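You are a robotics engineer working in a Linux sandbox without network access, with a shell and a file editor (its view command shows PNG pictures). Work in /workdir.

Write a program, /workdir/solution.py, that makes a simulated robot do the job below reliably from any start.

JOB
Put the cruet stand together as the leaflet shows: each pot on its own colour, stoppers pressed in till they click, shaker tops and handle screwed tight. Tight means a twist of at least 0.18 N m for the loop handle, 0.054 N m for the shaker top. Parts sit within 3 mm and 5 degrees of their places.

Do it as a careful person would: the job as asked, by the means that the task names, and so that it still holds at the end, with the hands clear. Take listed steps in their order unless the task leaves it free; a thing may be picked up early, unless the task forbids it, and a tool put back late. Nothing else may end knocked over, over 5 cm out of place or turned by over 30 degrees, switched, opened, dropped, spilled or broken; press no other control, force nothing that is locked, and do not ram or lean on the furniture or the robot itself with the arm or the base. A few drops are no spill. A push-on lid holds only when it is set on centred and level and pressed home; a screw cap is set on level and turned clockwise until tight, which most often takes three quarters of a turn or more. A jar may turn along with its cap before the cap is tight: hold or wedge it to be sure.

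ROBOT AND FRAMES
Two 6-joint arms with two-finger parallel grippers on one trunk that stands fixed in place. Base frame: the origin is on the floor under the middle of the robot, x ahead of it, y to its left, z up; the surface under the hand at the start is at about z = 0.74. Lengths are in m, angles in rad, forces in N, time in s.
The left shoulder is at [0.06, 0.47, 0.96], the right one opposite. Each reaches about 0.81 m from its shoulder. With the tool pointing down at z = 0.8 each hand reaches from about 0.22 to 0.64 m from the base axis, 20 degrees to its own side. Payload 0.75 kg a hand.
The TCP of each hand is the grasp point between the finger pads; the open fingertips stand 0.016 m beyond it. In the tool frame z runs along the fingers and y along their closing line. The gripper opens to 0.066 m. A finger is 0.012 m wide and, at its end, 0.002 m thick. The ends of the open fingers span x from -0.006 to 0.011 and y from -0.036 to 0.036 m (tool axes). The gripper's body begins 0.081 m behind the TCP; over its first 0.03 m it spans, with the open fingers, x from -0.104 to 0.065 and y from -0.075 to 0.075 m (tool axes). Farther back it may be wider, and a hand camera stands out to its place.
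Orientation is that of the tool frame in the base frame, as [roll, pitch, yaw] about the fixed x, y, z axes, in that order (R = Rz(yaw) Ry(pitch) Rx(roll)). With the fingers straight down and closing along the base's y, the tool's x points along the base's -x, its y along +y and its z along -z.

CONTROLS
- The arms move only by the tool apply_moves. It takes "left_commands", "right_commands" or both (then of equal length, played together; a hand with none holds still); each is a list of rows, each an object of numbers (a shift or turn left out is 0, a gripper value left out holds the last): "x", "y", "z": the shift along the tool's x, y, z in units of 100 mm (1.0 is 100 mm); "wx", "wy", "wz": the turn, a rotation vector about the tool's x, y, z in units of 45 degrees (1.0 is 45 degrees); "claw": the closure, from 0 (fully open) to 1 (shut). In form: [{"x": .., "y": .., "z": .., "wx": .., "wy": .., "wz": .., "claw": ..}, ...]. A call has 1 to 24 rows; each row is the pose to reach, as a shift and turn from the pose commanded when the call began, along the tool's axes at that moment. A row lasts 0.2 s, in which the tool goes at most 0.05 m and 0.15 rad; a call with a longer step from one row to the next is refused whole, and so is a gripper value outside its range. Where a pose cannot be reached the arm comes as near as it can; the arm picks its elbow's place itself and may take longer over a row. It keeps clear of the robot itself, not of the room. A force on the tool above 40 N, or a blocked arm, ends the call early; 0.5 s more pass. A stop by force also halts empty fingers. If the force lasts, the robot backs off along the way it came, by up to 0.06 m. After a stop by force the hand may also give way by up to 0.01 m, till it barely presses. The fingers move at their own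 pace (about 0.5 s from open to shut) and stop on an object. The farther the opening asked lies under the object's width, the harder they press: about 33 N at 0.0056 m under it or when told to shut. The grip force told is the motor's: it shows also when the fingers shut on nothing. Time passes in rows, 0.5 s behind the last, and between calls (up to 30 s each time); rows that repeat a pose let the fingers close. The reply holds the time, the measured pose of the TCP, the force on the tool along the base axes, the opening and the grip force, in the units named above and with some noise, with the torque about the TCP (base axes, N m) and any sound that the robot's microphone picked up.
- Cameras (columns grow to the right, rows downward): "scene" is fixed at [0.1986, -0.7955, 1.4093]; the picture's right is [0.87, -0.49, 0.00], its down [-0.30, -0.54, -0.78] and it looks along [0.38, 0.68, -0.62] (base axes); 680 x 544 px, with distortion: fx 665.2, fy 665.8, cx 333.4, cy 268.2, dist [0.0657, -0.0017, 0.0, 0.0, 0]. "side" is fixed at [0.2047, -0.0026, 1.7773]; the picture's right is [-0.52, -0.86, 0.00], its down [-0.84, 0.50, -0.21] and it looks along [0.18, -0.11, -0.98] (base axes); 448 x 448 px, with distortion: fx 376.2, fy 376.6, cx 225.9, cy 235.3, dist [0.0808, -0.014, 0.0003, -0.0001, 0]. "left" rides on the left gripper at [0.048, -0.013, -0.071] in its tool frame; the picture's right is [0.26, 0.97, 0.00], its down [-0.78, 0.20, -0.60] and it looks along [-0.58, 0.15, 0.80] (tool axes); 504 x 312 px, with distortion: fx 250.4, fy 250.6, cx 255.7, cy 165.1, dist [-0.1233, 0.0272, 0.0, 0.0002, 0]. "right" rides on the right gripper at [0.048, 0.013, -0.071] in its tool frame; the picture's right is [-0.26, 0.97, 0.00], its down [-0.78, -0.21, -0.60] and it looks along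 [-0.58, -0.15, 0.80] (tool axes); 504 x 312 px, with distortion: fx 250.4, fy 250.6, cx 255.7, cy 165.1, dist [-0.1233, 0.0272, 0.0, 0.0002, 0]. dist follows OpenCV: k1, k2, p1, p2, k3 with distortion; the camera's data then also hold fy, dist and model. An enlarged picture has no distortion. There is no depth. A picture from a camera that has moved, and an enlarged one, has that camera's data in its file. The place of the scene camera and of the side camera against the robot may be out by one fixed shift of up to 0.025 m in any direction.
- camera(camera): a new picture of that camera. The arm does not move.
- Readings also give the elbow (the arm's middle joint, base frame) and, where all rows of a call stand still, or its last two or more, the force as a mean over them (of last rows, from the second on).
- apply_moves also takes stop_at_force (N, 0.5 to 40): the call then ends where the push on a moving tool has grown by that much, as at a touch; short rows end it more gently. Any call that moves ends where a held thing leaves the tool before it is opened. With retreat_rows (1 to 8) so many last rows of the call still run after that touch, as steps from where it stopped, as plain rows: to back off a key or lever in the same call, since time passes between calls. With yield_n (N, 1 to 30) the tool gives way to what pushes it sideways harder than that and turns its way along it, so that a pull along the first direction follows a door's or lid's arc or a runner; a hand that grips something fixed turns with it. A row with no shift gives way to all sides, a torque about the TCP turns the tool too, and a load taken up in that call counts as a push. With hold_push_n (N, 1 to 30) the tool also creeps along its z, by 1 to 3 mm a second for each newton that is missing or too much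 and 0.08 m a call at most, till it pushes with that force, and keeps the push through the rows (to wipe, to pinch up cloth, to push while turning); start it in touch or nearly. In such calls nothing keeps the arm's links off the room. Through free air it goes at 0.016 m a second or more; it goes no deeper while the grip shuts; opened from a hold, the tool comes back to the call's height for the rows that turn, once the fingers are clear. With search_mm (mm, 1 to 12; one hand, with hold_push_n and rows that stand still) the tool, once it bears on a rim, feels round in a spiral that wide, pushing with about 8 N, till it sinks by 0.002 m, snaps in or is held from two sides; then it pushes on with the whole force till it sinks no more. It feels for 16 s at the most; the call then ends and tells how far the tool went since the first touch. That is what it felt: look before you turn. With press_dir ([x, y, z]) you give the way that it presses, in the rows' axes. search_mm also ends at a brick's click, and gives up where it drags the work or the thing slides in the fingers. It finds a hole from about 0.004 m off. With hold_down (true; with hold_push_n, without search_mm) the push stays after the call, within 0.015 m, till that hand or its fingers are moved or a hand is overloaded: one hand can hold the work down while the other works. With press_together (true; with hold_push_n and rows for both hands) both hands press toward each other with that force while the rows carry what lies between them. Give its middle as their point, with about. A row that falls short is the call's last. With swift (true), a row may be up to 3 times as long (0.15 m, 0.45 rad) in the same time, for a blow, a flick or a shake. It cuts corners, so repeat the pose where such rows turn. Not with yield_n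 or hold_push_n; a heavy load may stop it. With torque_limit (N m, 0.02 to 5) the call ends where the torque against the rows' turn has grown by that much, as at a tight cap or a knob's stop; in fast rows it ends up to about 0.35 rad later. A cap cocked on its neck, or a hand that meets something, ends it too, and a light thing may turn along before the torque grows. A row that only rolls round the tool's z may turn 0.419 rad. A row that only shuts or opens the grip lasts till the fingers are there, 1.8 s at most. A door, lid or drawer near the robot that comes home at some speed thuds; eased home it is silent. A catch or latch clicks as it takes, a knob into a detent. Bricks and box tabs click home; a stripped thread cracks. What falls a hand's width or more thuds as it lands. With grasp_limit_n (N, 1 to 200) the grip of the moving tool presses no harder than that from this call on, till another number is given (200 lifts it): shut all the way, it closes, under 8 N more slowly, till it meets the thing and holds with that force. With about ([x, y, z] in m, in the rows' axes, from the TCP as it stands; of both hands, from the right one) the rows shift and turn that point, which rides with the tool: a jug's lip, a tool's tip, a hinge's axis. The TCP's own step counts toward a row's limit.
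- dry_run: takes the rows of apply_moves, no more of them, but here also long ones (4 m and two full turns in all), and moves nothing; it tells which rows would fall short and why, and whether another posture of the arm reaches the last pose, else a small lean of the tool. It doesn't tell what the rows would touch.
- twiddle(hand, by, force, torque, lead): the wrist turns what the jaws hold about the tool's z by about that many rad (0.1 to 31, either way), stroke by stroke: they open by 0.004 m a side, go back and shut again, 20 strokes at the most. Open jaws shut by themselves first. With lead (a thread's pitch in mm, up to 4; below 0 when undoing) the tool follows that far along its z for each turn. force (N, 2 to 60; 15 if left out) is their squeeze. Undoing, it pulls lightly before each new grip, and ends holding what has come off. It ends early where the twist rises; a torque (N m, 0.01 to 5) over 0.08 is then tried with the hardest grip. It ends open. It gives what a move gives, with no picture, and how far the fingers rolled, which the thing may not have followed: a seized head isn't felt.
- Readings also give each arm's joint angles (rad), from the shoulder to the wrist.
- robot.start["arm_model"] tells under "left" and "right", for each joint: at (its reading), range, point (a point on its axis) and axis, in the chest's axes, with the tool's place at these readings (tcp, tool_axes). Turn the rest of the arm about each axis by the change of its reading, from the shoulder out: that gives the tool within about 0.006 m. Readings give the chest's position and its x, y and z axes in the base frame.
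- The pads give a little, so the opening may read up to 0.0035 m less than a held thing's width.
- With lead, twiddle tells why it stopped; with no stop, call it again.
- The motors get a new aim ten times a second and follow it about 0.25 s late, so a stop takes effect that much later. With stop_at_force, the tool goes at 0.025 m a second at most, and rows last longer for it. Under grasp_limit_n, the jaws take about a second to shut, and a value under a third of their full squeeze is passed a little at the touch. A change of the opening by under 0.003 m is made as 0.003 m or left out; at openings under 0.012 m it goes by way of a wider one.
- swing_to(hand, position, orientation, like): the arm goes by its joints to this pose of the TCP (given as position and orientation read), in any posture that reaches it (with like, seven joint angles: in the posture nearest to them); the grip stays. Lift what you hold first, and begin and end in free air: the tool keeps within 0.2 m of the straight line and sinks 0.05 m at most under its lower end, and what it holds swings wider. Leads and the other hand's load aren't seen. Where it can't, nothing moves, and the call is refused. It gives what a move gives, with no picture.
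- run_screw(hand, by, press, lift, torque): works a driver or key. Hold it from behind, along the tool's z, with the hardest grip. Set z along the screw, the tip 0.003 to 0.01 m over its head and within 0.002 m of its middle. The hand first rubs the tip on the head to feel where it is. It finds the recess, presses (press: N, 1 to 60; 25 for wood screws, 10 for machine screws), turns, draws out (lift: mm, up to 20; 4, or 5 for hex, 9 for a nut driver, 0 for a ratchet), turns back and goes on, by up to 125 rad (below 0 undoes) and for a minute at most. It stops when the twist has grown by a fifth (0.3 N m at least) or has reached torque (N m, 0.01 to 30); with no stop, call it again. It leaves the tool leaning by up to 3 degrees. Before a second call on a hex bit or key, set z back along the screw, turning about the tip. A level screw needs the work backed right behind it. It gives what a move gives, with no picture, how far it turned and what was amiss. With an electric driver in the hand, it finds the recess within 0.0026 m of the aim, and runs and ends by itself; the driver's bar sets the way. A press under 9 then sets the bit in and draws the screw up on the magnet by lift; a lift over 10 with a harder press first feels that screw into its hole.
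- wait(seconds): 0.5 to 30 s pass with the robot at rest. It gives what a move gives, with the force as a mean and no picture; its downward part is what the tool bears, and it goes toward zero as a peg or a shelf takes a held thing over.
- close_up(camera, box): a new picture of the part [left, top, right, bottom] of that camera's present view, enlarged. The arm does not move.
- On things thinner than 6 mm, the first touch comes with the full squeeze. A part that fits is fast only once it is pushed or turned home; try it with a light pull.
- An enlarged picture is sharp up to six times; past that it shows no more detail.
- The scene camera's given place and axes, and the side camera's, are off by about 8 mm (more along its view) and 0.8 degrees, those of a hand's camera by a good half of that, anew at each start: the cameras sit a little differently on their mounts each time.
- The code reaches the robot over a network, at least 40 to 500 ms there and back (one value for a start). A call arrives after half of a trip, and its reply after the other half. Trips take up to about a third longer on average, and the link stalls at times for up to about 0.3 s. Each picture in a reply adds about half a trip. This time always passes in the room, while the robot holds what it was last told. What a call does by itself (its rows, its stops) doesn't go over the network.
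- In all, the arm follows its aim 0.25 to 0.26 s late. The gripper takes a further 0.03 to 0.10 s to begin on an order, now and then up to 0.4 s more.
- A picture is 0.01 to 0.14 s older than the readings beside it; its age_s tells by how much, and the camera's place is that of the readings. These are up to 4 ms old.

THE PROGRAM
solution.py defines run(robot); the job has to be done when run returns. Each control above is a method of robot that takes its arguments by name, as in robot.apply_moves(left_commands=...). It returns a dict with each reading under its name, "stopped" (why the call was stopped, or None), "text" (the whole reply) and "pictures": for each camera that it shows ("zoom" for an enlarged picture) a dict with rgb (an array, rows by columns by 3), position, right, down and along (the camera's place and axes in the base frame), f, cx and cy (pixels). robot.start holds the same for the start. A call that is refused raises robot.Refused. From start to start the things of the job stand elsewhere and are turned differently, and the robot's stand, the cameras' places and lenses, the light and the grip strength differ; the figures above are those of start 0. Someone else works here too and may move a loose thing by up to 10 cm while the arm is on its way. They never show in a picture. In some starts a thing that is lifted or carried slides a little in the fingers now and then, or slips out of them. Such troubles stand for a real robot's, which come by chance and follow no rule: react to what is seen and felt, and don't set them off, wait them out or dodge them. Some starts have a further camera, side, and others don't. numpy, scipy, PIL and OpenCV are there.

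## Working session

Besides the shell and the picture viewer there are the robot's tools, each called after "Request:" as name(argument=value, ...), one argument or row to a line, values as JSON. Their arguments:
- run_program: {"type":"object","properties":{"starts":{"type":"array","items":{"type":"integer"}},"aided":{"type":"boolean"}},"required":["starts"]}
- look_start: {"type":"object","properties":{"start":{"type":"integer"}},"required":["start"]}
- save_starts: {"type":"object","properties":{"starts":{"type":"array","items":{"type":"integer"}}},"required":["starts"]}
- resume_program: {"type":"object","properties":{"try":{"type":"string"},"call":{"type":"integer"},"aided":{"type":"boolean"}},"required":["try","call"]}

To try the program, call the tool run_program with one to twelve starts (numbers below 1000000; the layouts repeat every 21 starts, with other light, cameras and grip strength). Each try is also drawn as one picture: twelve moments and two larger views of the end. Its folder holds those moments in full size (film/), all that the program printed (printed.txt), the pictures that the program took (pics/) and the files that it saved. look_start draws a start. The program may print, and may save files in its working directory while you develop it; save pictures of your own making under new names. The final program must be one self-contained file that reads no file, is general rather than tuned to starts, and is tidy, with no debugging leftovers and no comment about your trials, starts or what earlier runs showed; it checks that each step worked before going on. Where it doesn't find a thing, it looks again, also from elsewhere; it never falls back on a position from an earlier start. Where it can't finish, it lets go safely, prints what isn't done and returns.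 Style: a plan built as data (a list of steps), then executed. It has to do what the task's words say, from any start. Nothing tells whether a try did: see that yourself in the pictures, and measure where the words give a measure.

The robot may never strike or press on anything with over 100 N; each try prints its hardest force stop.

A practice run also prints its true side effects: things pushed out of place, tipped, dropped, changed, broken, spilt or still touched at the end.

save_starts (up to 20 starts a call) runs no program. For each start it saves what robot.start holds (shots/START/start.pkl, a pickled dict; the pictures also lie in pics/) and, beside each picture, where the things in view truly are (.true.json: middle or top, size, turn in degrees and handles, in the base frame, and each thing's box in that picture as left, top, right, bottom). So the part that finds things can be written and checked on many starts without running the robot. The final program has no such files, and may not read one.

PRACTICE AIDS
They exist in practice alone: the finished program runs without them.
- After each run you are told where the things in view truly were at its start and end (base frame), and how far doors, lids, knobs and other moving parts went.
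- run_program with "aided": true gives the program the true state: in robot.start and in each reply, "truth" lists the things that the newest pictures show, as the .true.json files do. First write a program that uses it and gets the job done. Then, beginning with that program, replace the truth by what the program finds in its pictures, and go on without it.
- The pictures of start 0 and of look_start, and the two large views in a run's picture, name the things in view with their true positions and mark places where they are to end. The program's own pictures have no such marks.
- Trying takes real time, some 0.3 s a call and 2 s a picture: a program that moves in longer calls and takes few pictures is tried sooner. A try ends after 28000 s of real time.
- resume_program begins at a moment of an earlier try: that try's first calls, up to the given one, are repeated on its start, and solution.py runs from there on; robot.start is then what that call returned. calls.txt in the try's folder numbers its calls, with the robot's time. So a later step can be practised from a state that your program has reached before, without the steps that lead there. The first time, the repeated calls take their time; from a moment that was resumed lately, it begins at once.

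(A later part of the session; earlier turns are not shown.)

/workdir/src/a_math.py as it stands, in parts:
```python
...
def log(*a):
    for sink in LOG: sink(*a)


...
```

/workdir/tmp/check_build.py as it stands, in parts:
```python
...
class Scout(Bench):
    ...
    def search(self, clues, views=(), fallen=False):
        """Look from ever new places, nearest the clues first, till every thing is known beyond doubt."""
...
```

```bash
cd /workdir && cat dev/strip.py; ls runs/033_start169/pics | grep png | head -150 | tr '\n' ' '; echo; sed -n 80,420p runs/033_start169/calls.txt | awk '{printf "%s:%s:%s ", $1,$2,substr($4,1,2)}'
```

```text
"""strip.py RUN a b : the program's pictures of calls a..b -> tmp/m.png"""
import sys,glob,cv2,numpy as np
run,a,b=sys.argv[1],int(sys.argv[2]),int(sys.argv[3]); num=lambda f:int(f.split('/')[-1].split('_')[0])
fs=[f for f in sorted(glob.glob(f'/workdir/runs/{run}/pics/*.png'),key=num) if a<=num(f)<=b][:20]; ims=[]
for f in fs:
    im=cv2.resize(cv2.imread(f),(378,234)); cv2.putText(im,f.split('/')[-1][:-4],(4,20),0,.6,(0,255,255),2); ims.append(im)
ims+=[ims[0]*0]*(-len(ims)%4); cv2.imwrite('/workdir/tmp/m.png',np.vstack([np.hstack(ims[i:i+4]) for i in range(0,len(ims),4)]))
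000_left.png 000_right.png 000_scene.png 000_side.png 011_left.png 012_zoom.png 013_zoom.png 017_left.png 018_zoom.png 019_zoom.png 022_left.png 024_zoom.png 025_zoom.png 028_left.png 029_zoom.png 030_zoom.png 034_left.png 035_zoom.png 036_zoom.png 041_right.png 042_zoom.png 043_zoom.png 047_right.png 048_zoom.png 049_zoom.png 052_right.png 054_zoom.png 055_zoom.png 058_right.png 059_zoom.png 060_zoom.png 064_right.png 065_zoom.png 066_zoom.png 072_left.png 074_zoom.png 078_zoom.png 081_zoom.png 085_zoom.png 089_zoom.png 093_zoom.png 101_right.png 104_zoom.png 1076_zoom.png 1079_zoom.png 107_zoom.png 1083_zoom.png 1085_right.png 1092_zoom.png 1094_zoom.png 1112_zoom.png 1116_zoom.png 1118_right.png 111_zoom.png 1127_zoom.png 1130_zoom.png 1147_zoom.png 114_zoom.png 1151_zoom.png 1153_right.png 1160_zoom.png 1163_zoom.png 1175_zoom.png 1179_zoom.png 1181_right.png 118_zoom.png 1191_zoom.png 1194_zoom.png 1206_zoom.png 1211_zoom.png 122_zoom.png 128_zoom.png 134_zoom.png 1380_zoom.png 1386_zoom.png 1392_zoom.png 1397_zoom.png 139_zoom.png 142_zoom.png 146_zoom.png 152_zoom.png 157_zoom.png 159_right.png 164_zoom.png 166_left.png 172_zoom.png 174_right.png 183_zoom.png 191_zoom.png 196_zoom.png 198_right.png 209_zoom.png 217_zoom.png 223_zoom.png 225_right.png 240_zoom.png 242_right.png 248_zoom.png 250_left.png 257_zoom.png 259_right.png 270_zoom.png 272_zoom.png 311_zoom.png 319_zoom.png 324_zoom.png 326_right.png 333_zoom.png 335_zoom.png 367_zoom.png 369_zoom.png 385_zoom.png 391_zoom.png 394_left.png 404_zoom.png 406_zoom.png 425_zoom.png 430_zoom.png 433_zoom.png 438_zoom.png 440_right.png 450_zoom.png 454_zoom.png 456_right.png 464_zoom.png 466_zoom.png 482_zoom.png 486_zoom.png 488_right.png 498_zoom.png 501_zoom.png 518_zoom.png 522_zoom.png 524_right.png 533_zoom.png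 536_zoom.png 551_zoom.png 557_zoom.png 559_left.png 567_zoom.png 575_zoom.png 580_zoom.png 582_right.png 592_zoom.png 595_zoom.png 607_zoom.png 624_zoom.png 626_left.png 633_zoom.png 635_zoom.png 
80:94.0:ap 81:95.6:ap 82:101.0:ap 83:104.2:ap 84:105.3:wa 85:105.4:ca 86:106.6:wa 87:106.7:cl 88:111.0:ap 89:112.1:wa 90:112.2:cl 91:115.9:ap 92:117.0:wa 93:117.1:cl 94:120.8:ap 95:121.9:wa 96:122.0:cl 97:124.5:ap 98:125.6:wa 99:125.7:cl 100:131.0:ap 101:132.1:wa 102:132.2:cl 103:136.5:ap 104:171.9:ap 105:173.7:ap 106:174.8:wa 107:175.1:cl 108:181.2:ap 109:183.2:ap 110:187.0:ap 111:188.1:wa 112:188.2:cl 113:192.3:ap 114:195.3:ap 115:196.4:wa 116:196.7:cl 117:199.2:ap 118:200.3:wa 119:200.3:cl 120:203.8:ap 121:204.9:wa 122:205.0:cl 123:210.9:ap 124:211.7:ap 125:214.7:ap 126:215.8:wa 127:215.9:cl 128:226.3:ap 129:229.5:ap 130:230.6:wa 131:230.7:cl 132:231.8:wa 133:232.0:ca 134:235.7:ap 135:238.7:ap 136:239.8:wa 137:239.9:cl 138:241.1:wa 139:241.2:ca 140:253.8:ap 141:254.8:ap 142:258.4:ap 143:259.6:wa 144:259.7:cl 145:260.8:wa 146:260.9:ca 147:262.2:ap 148:263.1:ap 149:264.1:ap 150:265.1:ap 151:266.1:ap 152:268.1:ap 153:269.2:wa 154:269.3:cl 155:271.2:ap 156:272.4:ap 157:273.3:ap 158:274.3:ap 159:275.3:ap 160:276.5:ap 161:277.6:wa 162:277.7:cl 163:281.8:ap 164:283.5:ap 165:284.6:wa 166:284.6:cl 167:285.8:wa 168:285.9:ca 169:287.2:ap 170:288.0:ap 171:288.9:ap 172:289.9:ap 173:290.7:ap 174:292.4:ap 175:293.4:ap 176:297.9:ap 177:298.9:wa 178:299.1:cl 179:300.4:ap 180:301.6:ap 181:302.4:ap 182:303.2:ap 183:304.2:ap 184:305.4:ap 185:306.6:wa 186:306.7:cl 187:308.5:ap 188:314.0:ap 189:316.8:ap 190:317.9:wa 191:317.9:cl 192:319.4:wa 193:319.5:ca 194:320.8:ap 195:321.8:ap 196:322.8:ap 197:328.3:ap 198:330.1:ap 199:331.4:ap 200:332.9:ap 201:334.3:ap 202:335.1:ap 203:336.3:ap 204:337.5:ap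 205:339.4:ap 206:340.5:wa 207:340.6:cl 208:341.8:wa 209:341.9:ca 210:347.8:ap 211:349.6:ap 212:354.6:ap 213:355.7:wa 214:355.8:cl 215:357.0:wa 216:357.2:ca 217:363.6:ap 218:364.6:ap 219:370.0:ap 220:372.7:ap 221:373.9:wa 222:374.0:cl 223:375.2:wa 224:375.3:ca 225:376.6:ap 226:377.4:ap 227:378.2:ap 228:379.2:ap 229:380.1:ap 230:380.9:ap 231:381.9:ap 232:382.9:ap 233:386.0:ap 234:387.1:wa 235:387.2:cl 236:388.5:wa 237:388.6:cl 238:390.1:ap 239:391.1:ap 240:392.6:ap 241:393.4:ap 242:394.4:ap 243:395.4:ap 244:396.1:ap 245:396.9:ap 246:398.1:ap 247:399.0:ap 248:399.8:ap 249:400.6:ap 250:401.8:ap 251:402.6:ap 252:403.4:ap 253:404.4:ap 254:405.2:ap 255:406.0:ap 256:407.1:ap 257:407.9:ap 258:408.7:ap 259:409.5:ap 260:410.7:ap 261:411.5:ap 262:412.5:ap 263:413.5:ap 264:414.3:ap 265:415.3:ap 266:416.7:ap 267:418.0:ap 268:418.8:ap 269:419.6:ap 270:420.4:ap 271:421.2:ap 272:424.8:ap 273:425.9:wa 274:426.0:cl 275:427.1:ap 276:428.3:ap 277:429.1:ap 278:430.1:ap 279:431.1:ap 280:432.3:ap 281:433.4:wa 282:433.5:cl 283:435.4:ap 284:436.2:ap 285:437.3:wa 286:437.4:cl 287:438.7:wa 288:438.8:ca 289:440.1:ap 290:441.2:ap 291:442.2:ap 292:443.5:ap 293:447.6:ap 294:448.7:wa 295:448.8:cl 296:450.1:wa 297:450.2:cl 298:451.8:ap 299:452.6:ap 300:453.6:ap 301:455.0:ap 302:455.8:ap 303:456.6:ap 304:457.4:ap 305:458.2:ap 306:459.0:ap 307:460.2:ap 308:461.7:ap 309:462.5:ap 310:463.3:ap 311:464.1:ap 312:464.9:ap 313:465.7:ap 314:466.9:ap 315:468.4:ap 316:469.2:ap 317:470.0:ap 318:471.0:ap 319:471.8:ap 320:473.0:ap 321:474.0:ap 322:474.8:ap 323:475.6:ap 324:476.8:ap 325:477.6:ap 326:478.6:ap 327:479.7:wa 328:479.8:cl 329:481.1:wa 330:481.2:cl 331:482.6:ap 332:483.8:ap 333:484.6:ap 334:486.0:ap 335:487.0:ap 336:488.0:ap 337:489.0:ap 338:490.0:ap 339:491.0:ap 340:491.8:ap 341:492.8:ap 342:493.9:ap 343:495.3:ap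 344:496.4:wa 345:496.4:cl 346:501.6:ap 347:502.6:ap 348:508.1:ap 349:509.9:ap 350:511.0:wa 351:511.1:cl 352:512.7:wa 353:512.8:ca 354:514.1:ap 355:515.1:ap 356:515.9:ap 357:516.9:ap 358:517.7:ap 359:518.7:ap 360:519.9:ap 361:523.3:ap 362:524.4:wa 363:524.5:cl 364:527.1:wa 365:527.2:cl 366:528.6:ap 367:529.4:ap 368:530.3:ap 369:531.5:ap 370:532.4:ap 371:533.3:ap 372:534.2:ap 373:535.0:ap 374:536.4:ap 375:537.5:ap 376:538.2:ap 377:539.2:ap 378:540.1:ap 379:541.1:ap 380:542.1:ap 381:543.3:ap 382:544.4:wa 383:544.5:cl 384:551.1:ap 385:553.5:ap 386:557.0:ap 387:558.1:wa 388:558.1:cl 389:560.7:ap 390:561.8:wa 391:561.9:cl 392:564.8:ap 393:567.4:ap 394:568.5:wa 395:568.6:cl 396:570.3:wa 397:570.4:ca 398:571.8:ap 399:572.9:ap 400:573.9:ap 401:577.7:ap 402:578.6:ap 403:579.6:ap 404:580.6:ap 405:581.9:ap 406:582.9:wa 407:583.0:cl 408:586.5:ap 409:588.9:ap 410:590.0:wa 411:590.2:cl 412:591.4:wa 413:591.5:ca 414:592.9:ap 415:593.9:ap 416:594.9:ap 417:596.1:ap 418:598.8:ap 419:599.9:wa 420:600.0:cl 
```

View /workdir/runs/033_start169/film.png

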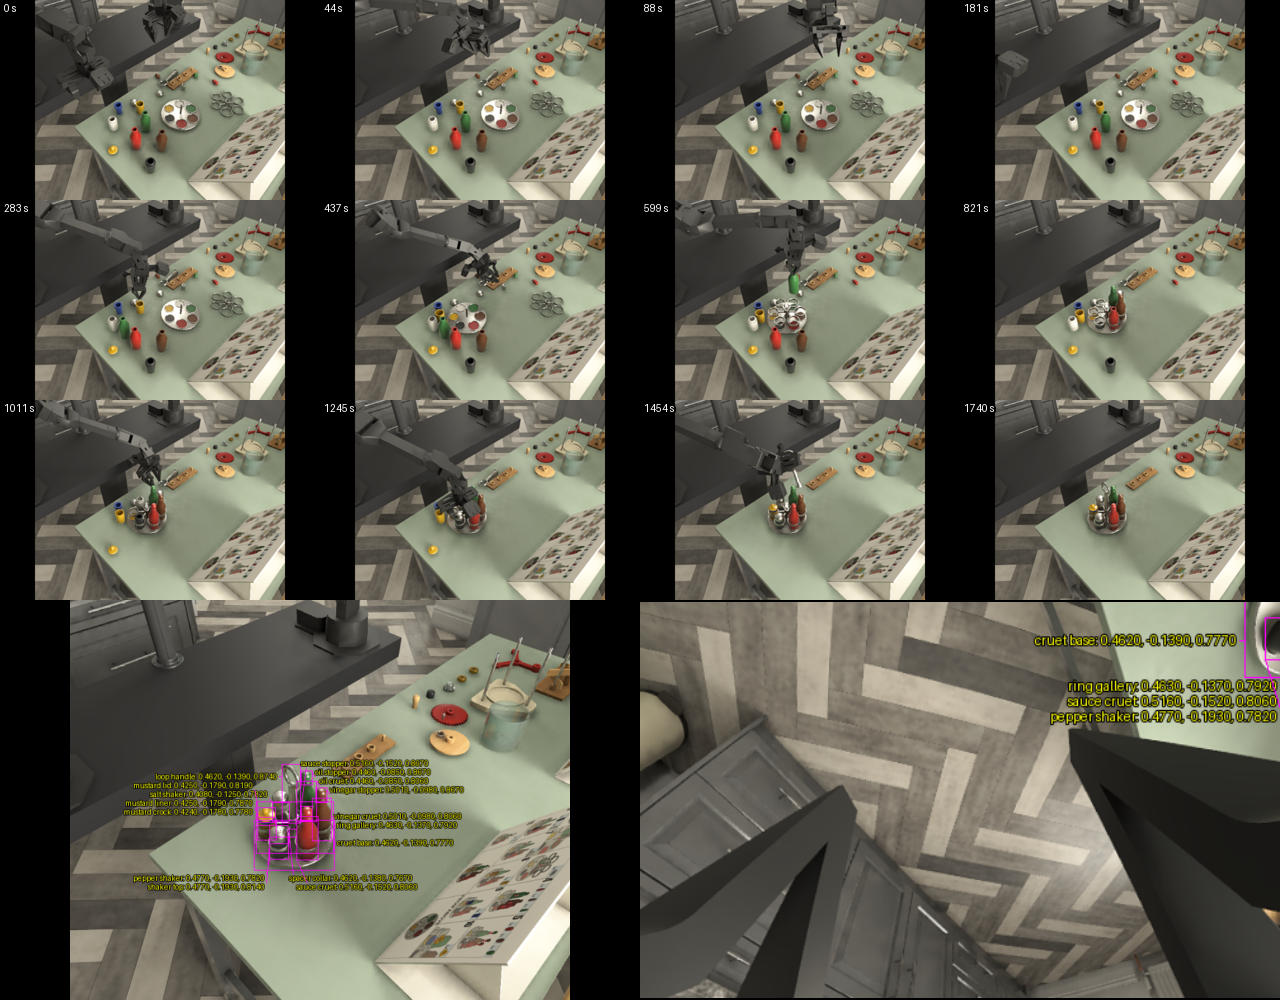

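```bash
cd /workdir && python3 dev/strip.py 033_start169 205 372
```

```text
(no output)
```

View /workdir/tmp/m.png

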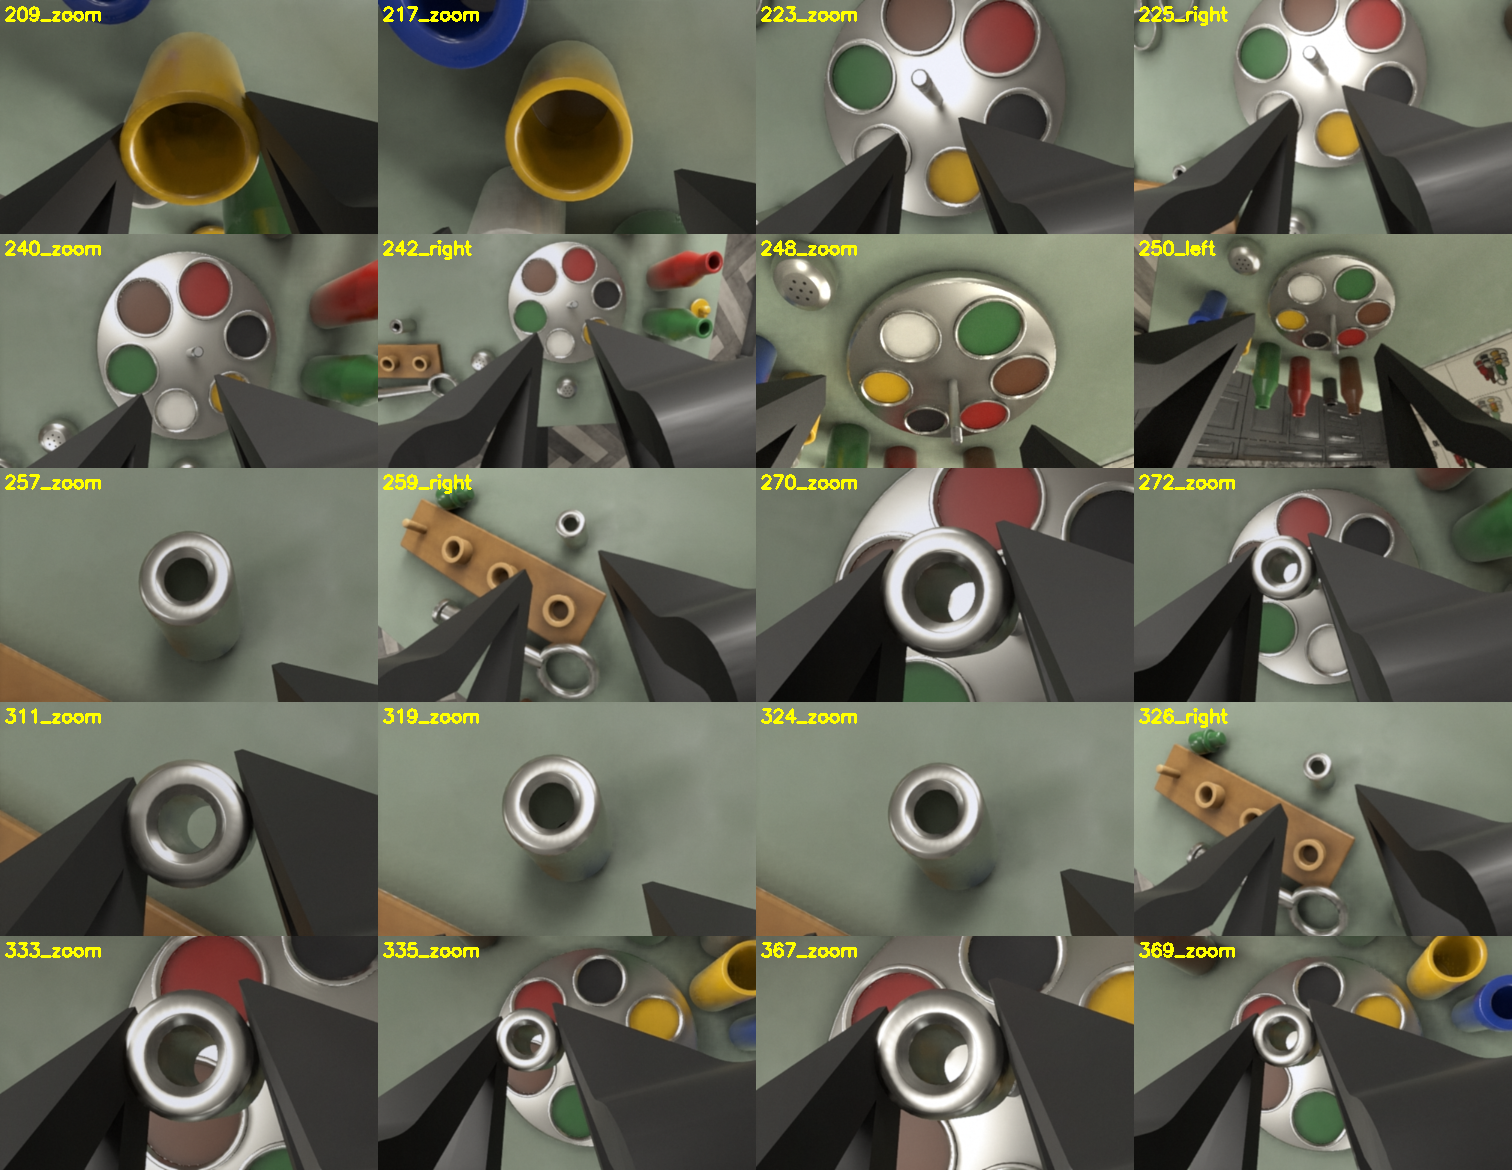

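```bash
cd /workdir && cat > tmp/probes.py <<'E'
import glob,re,collections
tab=collections.defaultdict(list)
for f in sorted(glob.glob('/workdir/runs/0[23]*_start*/log.txt')):
    run=f.split('/')[-2]
    if run[:3] not in ('027','028','030','031'): continue
    step=None;c=collections.Counter()
    for l in open(f):
        m=re.search(r'== (\w+) (.*)',l)
        if m: step=m.group(2).strip()
        if ' probe ' in l or l.startswith('probe'): c[step]+=1
    for k,v in c.items(): tab[k].append(v)
for k,v in tab.items(): print('%-16s'%k,' '.join(map(str,v)))
E
python3 tmp/probes.py; grep -H "STOPPED" runs/0[23]*/log.txt | cut -c1-220 | head -50
```

```text
collar           1 1 1 4 2 4 2 3 2 1 1 3 1 1 1 1 1 1 1 1 1 1 1
gallery          1 2 1 2 1 4 1 1 3 3 1 1 3 1 2 3 2 1 1 2 1 3 1
oil cruet        3 1 1 1 1 1 1 1 1 1 1 1 1 1 1 1 1 1 2 2 1 1 1
vinegar cruet    1 1 1 1 1 1 1 1 1 1 1 1 1 1 1 1 1 1 1 1 1 1 1
sauce cruet      1 1 1 1 1 1 1 1 1 1 1 1 1 1 1 1 1 1 1 1 1 1 112
oil stopper      1 1 1 1 1 1 1 1 1 1 1 1 1 1 1 1 1 1 1 1 1 1
vinegar stopper  1 1 1 1 1 1 1 1 1 1 1 1 1 1 1 1 1 1 1 1 1 1
sauce stopper    1 1 1 1 1 1 1 1 1 1 1 1 1 1 1 1 1 1 1 1 1 1
salt shaker      1 1 3 1 1 1 1 1 1 1 1 1 1 1 1 1 1 1 1 1 1 1
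pepper shaker    1 1 1 1 1 1 1 1 1 1 1 1 1 1 1 1 1 1 1 1 1 1
first top        1 1 1 1 1 1 1 1 1 1 1 1 1 1 1 1 1 1 1 1 1 1
second top       1 1 1 1 1 1 1 1 1 1 1 1 1 4 1 1 1 1 1 1 1 1
crock            1 1 1 1 1 1 1 1 1 1 1 1 1 1 1 1 1 1 1 1 1
liner            1 1 1 1 1 1 1 1 1 1 96 1 1 1 1 1 1 1 1 1 1
lid              1 1 1 1 1 1 1 1 1 1 1 1 1 1 1 1 1 1 1 2
handle           1 1 1 4 1 1 1 2 1 1 1 1 1 1 1 1 1
runs/024_start28/log.txt:[414 612]     STOPPED left stopped in row 1 (right hand): the held thing left the tool; the commanded pose is now the measured one [ 0.3  0.1 -0.2]
runs/027_start51/log.txt:[225 393]     STOPPED left stopped in row 4 (left hand): the held thing left the tool; the commanded pose is now the measured one [-0.2  0.2 -1.4]
runs/027_start83/log.txt:[757 1058]     STOPPED right stopped in row 2 (right hand): the held thing left the tool; the commanded pose is now the measured one [-0.7 -0.9 -0.3]
runs/027_start83/log.txt:[1003 1331]     STOPPED left stopped in row 1 (left hand): the held thing left the tool; the commanded pose is now the measured one [-0.3  0.4 -2.3]
runs/028_start83/log.txt:[486 670]     STOPPED left stopped in row 5 (left hand): the held thing left the tool; the commanded pose is now the measured one [-0.8  0.7 -0.7]
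runs/028_start83/log.txt:[916 1200]     STOPPED right stopped in row 5 (right hand): the held thing left the tool; the commanded pose is now the measured one [ 0.2 -0.2 -2.9]
runs/028_start83/log.txt:[942 1241]     STOPPED right stopped in row 5 (right hand): the held thing left the tool; the commanded pose is now the measured one [ 0.6 -0.9 -2.3]
runs/029_start22/log.txt:[312 551]     STOPPED left stopped in row 3 (left hand): the held thing left the tool; the commanded pose is now the measured one [-0.2  0.6 -2.1]
runs/029_start25/log.txt:[406 724]     STOPPED right stopped in row 2 (right hand): the held thing left the tool; the commanded pose is now the measured one [1.4 0.9 0.9]
runs/029_start25/log.txt:[465 822]     STOPPED right stopped in row 1 (right hand): the held thing left the tool; the commanded pose is now the measured one [ 0.4  0.3 -2.7]
runs/029_start25/log.txt:[794 1374]     STOPPED right stopped in row 3 (right hand): the held thing left the tool; the commanded pose is now the measured one [ 0.   0.7 -2.3]
runs/029_start31/log.txt:[386 768]     STOPPED left stopped in row 4 (left hand): the held thing left the tool; the commanded pose is now the measured one [ 0.1 -0.9 -2. ]
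runs/029_start37/log.txt:[388 626]     STOPPED left stopped in row 3 (left hand): the held thing left the tool; the commanded pose is now the measured one [-0.4 -0.6 -2.8]
runs/029_start37/log.txt:[415 663]     STOPPED left stopped in row 6 (left hand): the held thing left the tool; the commanded pose is now the measured one [-1.  -0.6 -0.2]
runs/030_start112/log.txt:[348 622]     STOPPED right stopped in row 5 (right hand): the held thing left the tool; the commanded pose is now the measured one [-0.8 -1.  -1.7]
runs/030_start119/log.txt:[252 500]     STOPPED left stopped in row 8 (left hand): the held thing left the tool; the commanded pose is now the measured one [ 0.8 -0.4  0.2]
runs/030_start119/log.txt:[805 1412]     STOPPED right stopped in row 3 (right hand): the held thing left the tool; the commanded pose is now the measured one [-0.3 -0.2 -1.2]
```

```bash
cd /workdir && cat dev/build.py dev/harness.py dev/ed.py; grep -H "TROUBLE" runs/03[01]*/log.txt runs/028*/log.txt | cut -c1-170 | head -70
```

```text
"""build.py [dev] : write solution.py"""
import sys,glob,re
if sys.argv[1:]==['dev']:
    open('/workdir/solution.py','w').write("import sys; sys.path[:0]=['/workdir/dev']\nimport harness\ndef run(robot): harness.main(robot)\n"); sys.exit()
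out=[]
for f in sorted(glob.glob('/workdir/src/*.py')):
    s=open(f).read()
    s=re.sub(r'LOG = \[\]\n\n\ndef log\(\*a\):\n.*\n','',s)
    keep=[l for l in s.split('\n') if not re.match(r'from [a-z]_\w+ import \*',l) and not l.strip().startswith('log(') and not l.rstrip().endswith('# dev')]
    out.append('\n'.join(keep).strip('\n'))
s='\n\n\n'.join(out)+'\n'
s=re.sub(r'\n{4,}','\n\n\n',s); s=re.sub(r'\n{3,}(?= +(def|@))','\n\n',s)
open(sys.argv[1] if sys.argv[1:] else '/workdir/solution.py','w').write(s); print(len(s.split('\n')),'lines')
"""dev wrapper of the job: logging, recording, checkpoints"""
import sys,os; sys.path[:0]=['/workdir/src','/workdir/dev']
from h_job import *; from rec import Rec
import pickle,time,traceback
np.set_printoptions(precision=2,suppress=True,linewidth=260)
START=int(os.getcwd().split('start')[-1].split('_')[0]) if 'start' in os.getcwd() else -1
REC=[]; _f=[]
def _log(*a):
    _f or _f.append(open('log.txt','a')); print('[%d %.0f]'%(REC[0].n,REC[0].clock),*a,file=_f[0],flush=True)
def _strip(b,r):
    b.robot=r
    for a in b.arms: a.robot=r
    for t in b.things.values(): t.shape=SHAPES[t.kind] if r else None
def checkpoint(b):
    r=b.robot; _strip(b,None)
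    try: pickle.dump(b,open(f'state_{r.n}.pkl','wb'))
    finally: _strip(b,r)
def restore(run,n,robot=None):
    import glob
    b=pickle.load(open(glob.glob(f'/workdir/runs/{run}/state_{n}.pkl')[0],'rb')); _strip(b,robot or type('R',(),dict(Refused=KeyError,n=0,note=lambda *a,**k:0)))
    for a in b.arms: a.biases=[x for x in getattr(a,'biases',[]) if np.ndim(x)]
    for t in b.things.values(): t.__dict__.setdefault("strayed",False)
    b.__dict__.setdefault("spread",np.vstack([t.skin for t in b.standing()]))
    return b
Job.checkpoint=checkpoint
def main(robot,resume=None,plan=PLAN,before=None,cls=Job):
    r=Rec(robot); REC[:]=[r]; LOG[:]=[_log]; t0=time.time()
    if resume: r.n=resume[1]; log('RESUME',r.n); job=restore(f'{resume[0]}_start{START}',resume[1],r)
    else: job=cls(r)
    try:
        before and before(job)
        left,trouble=job.carry_out(plan); job.withdraw()
        print('LEFT %s because %s'%(left[0],trouble) if left else 'DONE','calls',r.n,'clock %.0f real %.0f cpu %.0f rss %d'%(r.clock,time.time()-t0,time.process_time(),__import__('resource').getrusage(0).ru_maxrss/1024))
    except Exception:
        log(traceback.format_exc()); print(traceback.format_exc()[-500:])
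def views_of(run,a,b):
    """job as at the last state before call a, and the views of calls a..b"""
    import glob,rec
    n=max(k for k in (int(f.split('_')[-1][:-4]) for f in glob.glob(f'/workdir/runs/{run}/state_*.pkl')) if k<=a)
    j=restore(run,n); out=[]; txt=open(f'/workdir/runs/{run}/log.txt').read(); i=int(txt.split('RESUME ')[1].split()[0]) if 'RESUME' in txt else 0
    j.__dict__.setdefault('shunned',[])
    for arm in j.arms: arm.__dict__.setdefault('biases',[])
    for name,k,r in rec.read(run):
        if name in('note','start') or 'refused' in r: continue
        i+=1
        if i>b: break
        if 'left_position' in r:
            for arm in j.arms: arm.read(r)
        if i>=a and name in('camera','close_up'):
            j.robot.n=i; out.append(View(list(rec.unpack(r)['pictures'].values())[0],j.arms[k['camera']=='right']))
    return j,out
class Dropper(Job):
    """drops each listed thing once, a little after it was taken"""
    def take(s,thing,g):
        r=super().take(thing,g)
        if r and thing.name in s.todrop and not thing.fitted:
            s.todrop.remove(thing.name); arm=g.arm; u=s.rng.uniform; h=u(.035,.075)
            up=raised(arm.tool,h); a=u(0,7); tipped=pose(up[:3,3],np.array([np.cos(a),np.sin(a),0])*u(.15,.6))@pose(-up[:3,3])@up
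            arm.lift(.02,.01); arm.line(up)
            if np.isfinite(burden(arm,tipped[None],arm.gap+.01,s.space(),0)[0]): arm.line(tipped)
            arm.load=None; thing.pose=arm.tool@arm.hold; log('DROP',thing.name,thing.middle*1e3,'%.0f'%(lean(thing.pose)/DEG))
            arm.jaws(g.width+.008); arm.lift(.04); arm.jaws(0); raise Lost(thing)
        return r
def drops(robot,names,skip=('screw','click')):
    r=Rec(robot); REC[:]=[r]; LOG[:]=[_log]; t0=time.time(); job=Dropper(r); job.todrop=set(names); job.rng=np.random.default_rng(START)
    plan=[p for p in PLAN if p[0] not in skip]; import h_job; h_job.TRIES=5; done=[]
    try:
        while True:
            job.failures=0; left,trouble=job.carry_out(plan)
            if not left: break
            print('FAILED',left[0],trouble,r.n); log('FAILED',left[0],trouble)
            if left[0][1] in('base','collar','gallery'): break
            try: job.recover(None)
            except Trouble: break
            gone={left[0][1]}|{t.name for t in job.missing()}
            for _ in range(2): gone|={t.name for t in job.things.values() if t.guide and t.guide.name in gone}
            plan=[p for p in plan if p[1] not in gone]
            for t in job.missing(): del job.things[t.name]
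        job.withdraw(); print('END calls',r.n,'real %.0f'%(time.time()-t0))
    except Exception:
        log(traceback.format_exc()); print(traceback.format_exc()[-500:])
class Forgetter(Job):
    """loses each listed thing once, just after it was let go in its place"""
    tolose={'collar','gallery','vinegar cruet','oil stopper','salt shaker','first top','crock','liner','lid','handle'}
    def let_go(s,arm,T):
        thing=arm.load; fit=super().let_go(arm,T)
        if thing.name in s.tolose and not thing.fitted and np.linalg.norm((T-thing.seat)[:3,3])<.01:
            s.tolose=s.tolose-{thing.name}; log('FORGET',thing.name); raise Lost(thing)
        return fit
def sub(path, old, new):
    s=open(path).read(); assert s.count(old)==1,(path,old,s.count(old)); open(path,'w').write(s.replace(old,new))
def between(path, a, b, new):
    s=open(path).read(); assert s.count(a)==1,(path,a,s.count(a)); i=s.index(a); j=s.index(b,i) if b else len(s); open(path,'w').write(s[:i]+new+s[j:])
A,B,C,D,E,F,S,G,H=('/workdir/src/%s.py'%n for n in 'a_math b_arm c_shape d_view e_plan f_bench f_scout g_hands h_job'.split())
runs/030_start105/log.txt:[222 329] TROUBLE Lost('the gallery is not where it was expected')
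runs/030_start105/log.txt:[961 1224] TROUBLE Lost('the lid is not where it was expected')
runs/030_start105/log.txt:[1037 1495] TROUBLE Trouble('the lid is nowhere to be seen')
runs/030_start105/log.txt:[1080 1679] TROUBLE Lost('the lid is not where it was expected')
runs/030_start105/log.txt:[1151 1932] TROUBLE Trouble('the lid is nowhere to be seen')
runs/030_start105/log.txt:[1194 2117] TROUBLE Lost('the lid is not where it was expected')
runs/030_start105/log.txt:[1210 2140] TROUBLE Trouble('the right arm was held up on its way')
runs/030_start105/log.txt:[1278 2375] TROUBLE Trouble('the lid is nowhere to be seen')
runs/030_start107/log.txt:[930 1258] TROUBLE Lost('the lid is not where it was expected')
runs/030_start112/log.txt:[348 622] TROUBLE Lost('the vinegar cruet is not where it was expected')
runs/030_start112/log.txt:[846 1389] TROUBLE Lost('the pepper shaker is not where it was expected')
runs/030_start112/log.txt:[848 1392] TROUBLE Trouble('there is no place to put the second top down')
runs/030_start112/log.txt:[850 1394] TROUBLE Trouble('there is no place to put the second top down')
runs/030_start112/log.txt:[852 1397] TROUBLE Trouble('there is no place to put the second top down')
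runs/030_start112/log.txt:[854 1399] TROUBLE Trouble('there is no place to put the second top down')
runs/030_start112/log.txt:[856 1401] TROUBLE Trouble('there is no place to put the second top down')
runs/030_start112/log.txt:[858 1403] TROUBLE Trouble('there is no place to put the second top down')
runs/030_start119/log.txt:[252 500] TROUBLE Lost('the gallery is not where it was expected')
runs/030_start119/log.txt:[272 534] TROUBLE Lost('the gallery is not where it was expected')
runs/030_start119/log.txt:[805 1412] TROUBLE Lost('the second top is not where it was expected')
runs/031_start124/log.txt:[261 422] TROUBLE Lost('the collar is not where it was expected') 
runs/031_start124/log.txt:[301 484] TROUBLE Lost('the gallery is not where it was expected') 
runs/031_start124/log.txt:[400 621] TROUBLE Lost('the vinegar cruet is not where it was expected') 
runs/031_start124/log.txt:[501 762] TROUBLE Lost('the oil stopper is not where it was expected') 
runs/031_start124/log.txt:[625 933] TROUBLE Lost('the salt shaker is not where it was expected') 
runs/031_start124/log.txt:[676 995] TROUBLE Lost('the salt shaker is not where it was expected') 
runs/031_start124/log.txt:[752 1100] TROUBLE Lost('the first top is not where it was expected') 
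runs/031_start124/log.txt:[1062 1486] TROUBLE Lost('the crock is not where it was expected') 
runs/031_start124/log.txt:[1108 1550] TROUBLE Lost('the liner is not where it was expected') 
runs/031_start124/log.txt:[1154 1618] TROUBLE Lost('the lid is not where it was expected') 
runs/031_start124/log.txt:[1198 1679] TROUBLE Lost('the handle is not where it was expected') 
runs/031_start142/log.txt:[335 476] TROUBLE Trouble('the right arm was held up on its way') 
runs/031_start142/log.txt:[1310 1590] TROUBLE Trouble('the lid does not sit in its place') 
runs/031_start143/log.txt:[340 575] TROUBLE Trouble('the right arm was held up on its way') 
runs/031_start143/log.txt:[623 884] TROUBLE Lost('the gallery is not where it was expected') 
runs/031_start143/log.txt:[860 1135] TROUBLE Lost('the gallery is not where it was expected') 
runs/031_start143/log.txt:[1093 1410] TROUBLE Lost('the gallery is not where it was expected') 
runs/031_start143/log.txt:[1321 1657] TROUBLE Lost('the gallery is not where it was expected') 
runs/031_start143/log.txt:[1553 1930] TROUBLE Lost('the gallery is not where it was expected') 
runs/031_start143/log.txt:[1753 2168] TROUBLE Lost('the gallery is not where it was expected') 
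runs/031_start143/log.txt:[1981 2432] TROUBLE Lost('the gallery is not where it was expected') 
runs/028_start47/log.txt:[982 1379] TROUBLE Lost('the crock is not where it was expected')
runs/028_start50/log.txt:[331 488] TROUBLE Lost('the oil cruet is not where it was expected')
runs/028_start69/log.txt:[554 829] TROUBLE Trouble('the right arm was held up on its way')
runs/028_start83/log.txt:[486 670] TROUBLE Lost('the sauce stopper is not where it was expected')
runs/028_start83/log.txt:[916 1200] TROUBLE Lost('the crock is not where it was expected')
runs/028_start83/log.txt:[942 1241] TROUBLE Lost('the crock is not where it was expected')
runs/028_start83/log.txt:[992 1303] TROUBLE Trouble('the right arm was held up on its way')
runs/028_start83/log.txt:[1149 1455] TROUBLE Lost('the crock is not where it was expected')
runs/028_start83/log.txt:[1345 1664] TROUBLE Lost('the crock is not where it was expected')
runs/028_start83/log.txt:[1550 1884] TROUBLE Lost('the crock is not where it was expected')
runs/028_start83/log.txt:[1743 2079] TROUBLE Lost('the crock is not where it was expected')
runs/028_start83/log.txt:[1941 2294] TROUBLE Lost('the crock is not where it was expected')
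runs/028_start83/log.txt:[2141 2500] TROUBLE Lost('the crock is not where it was expected')
```

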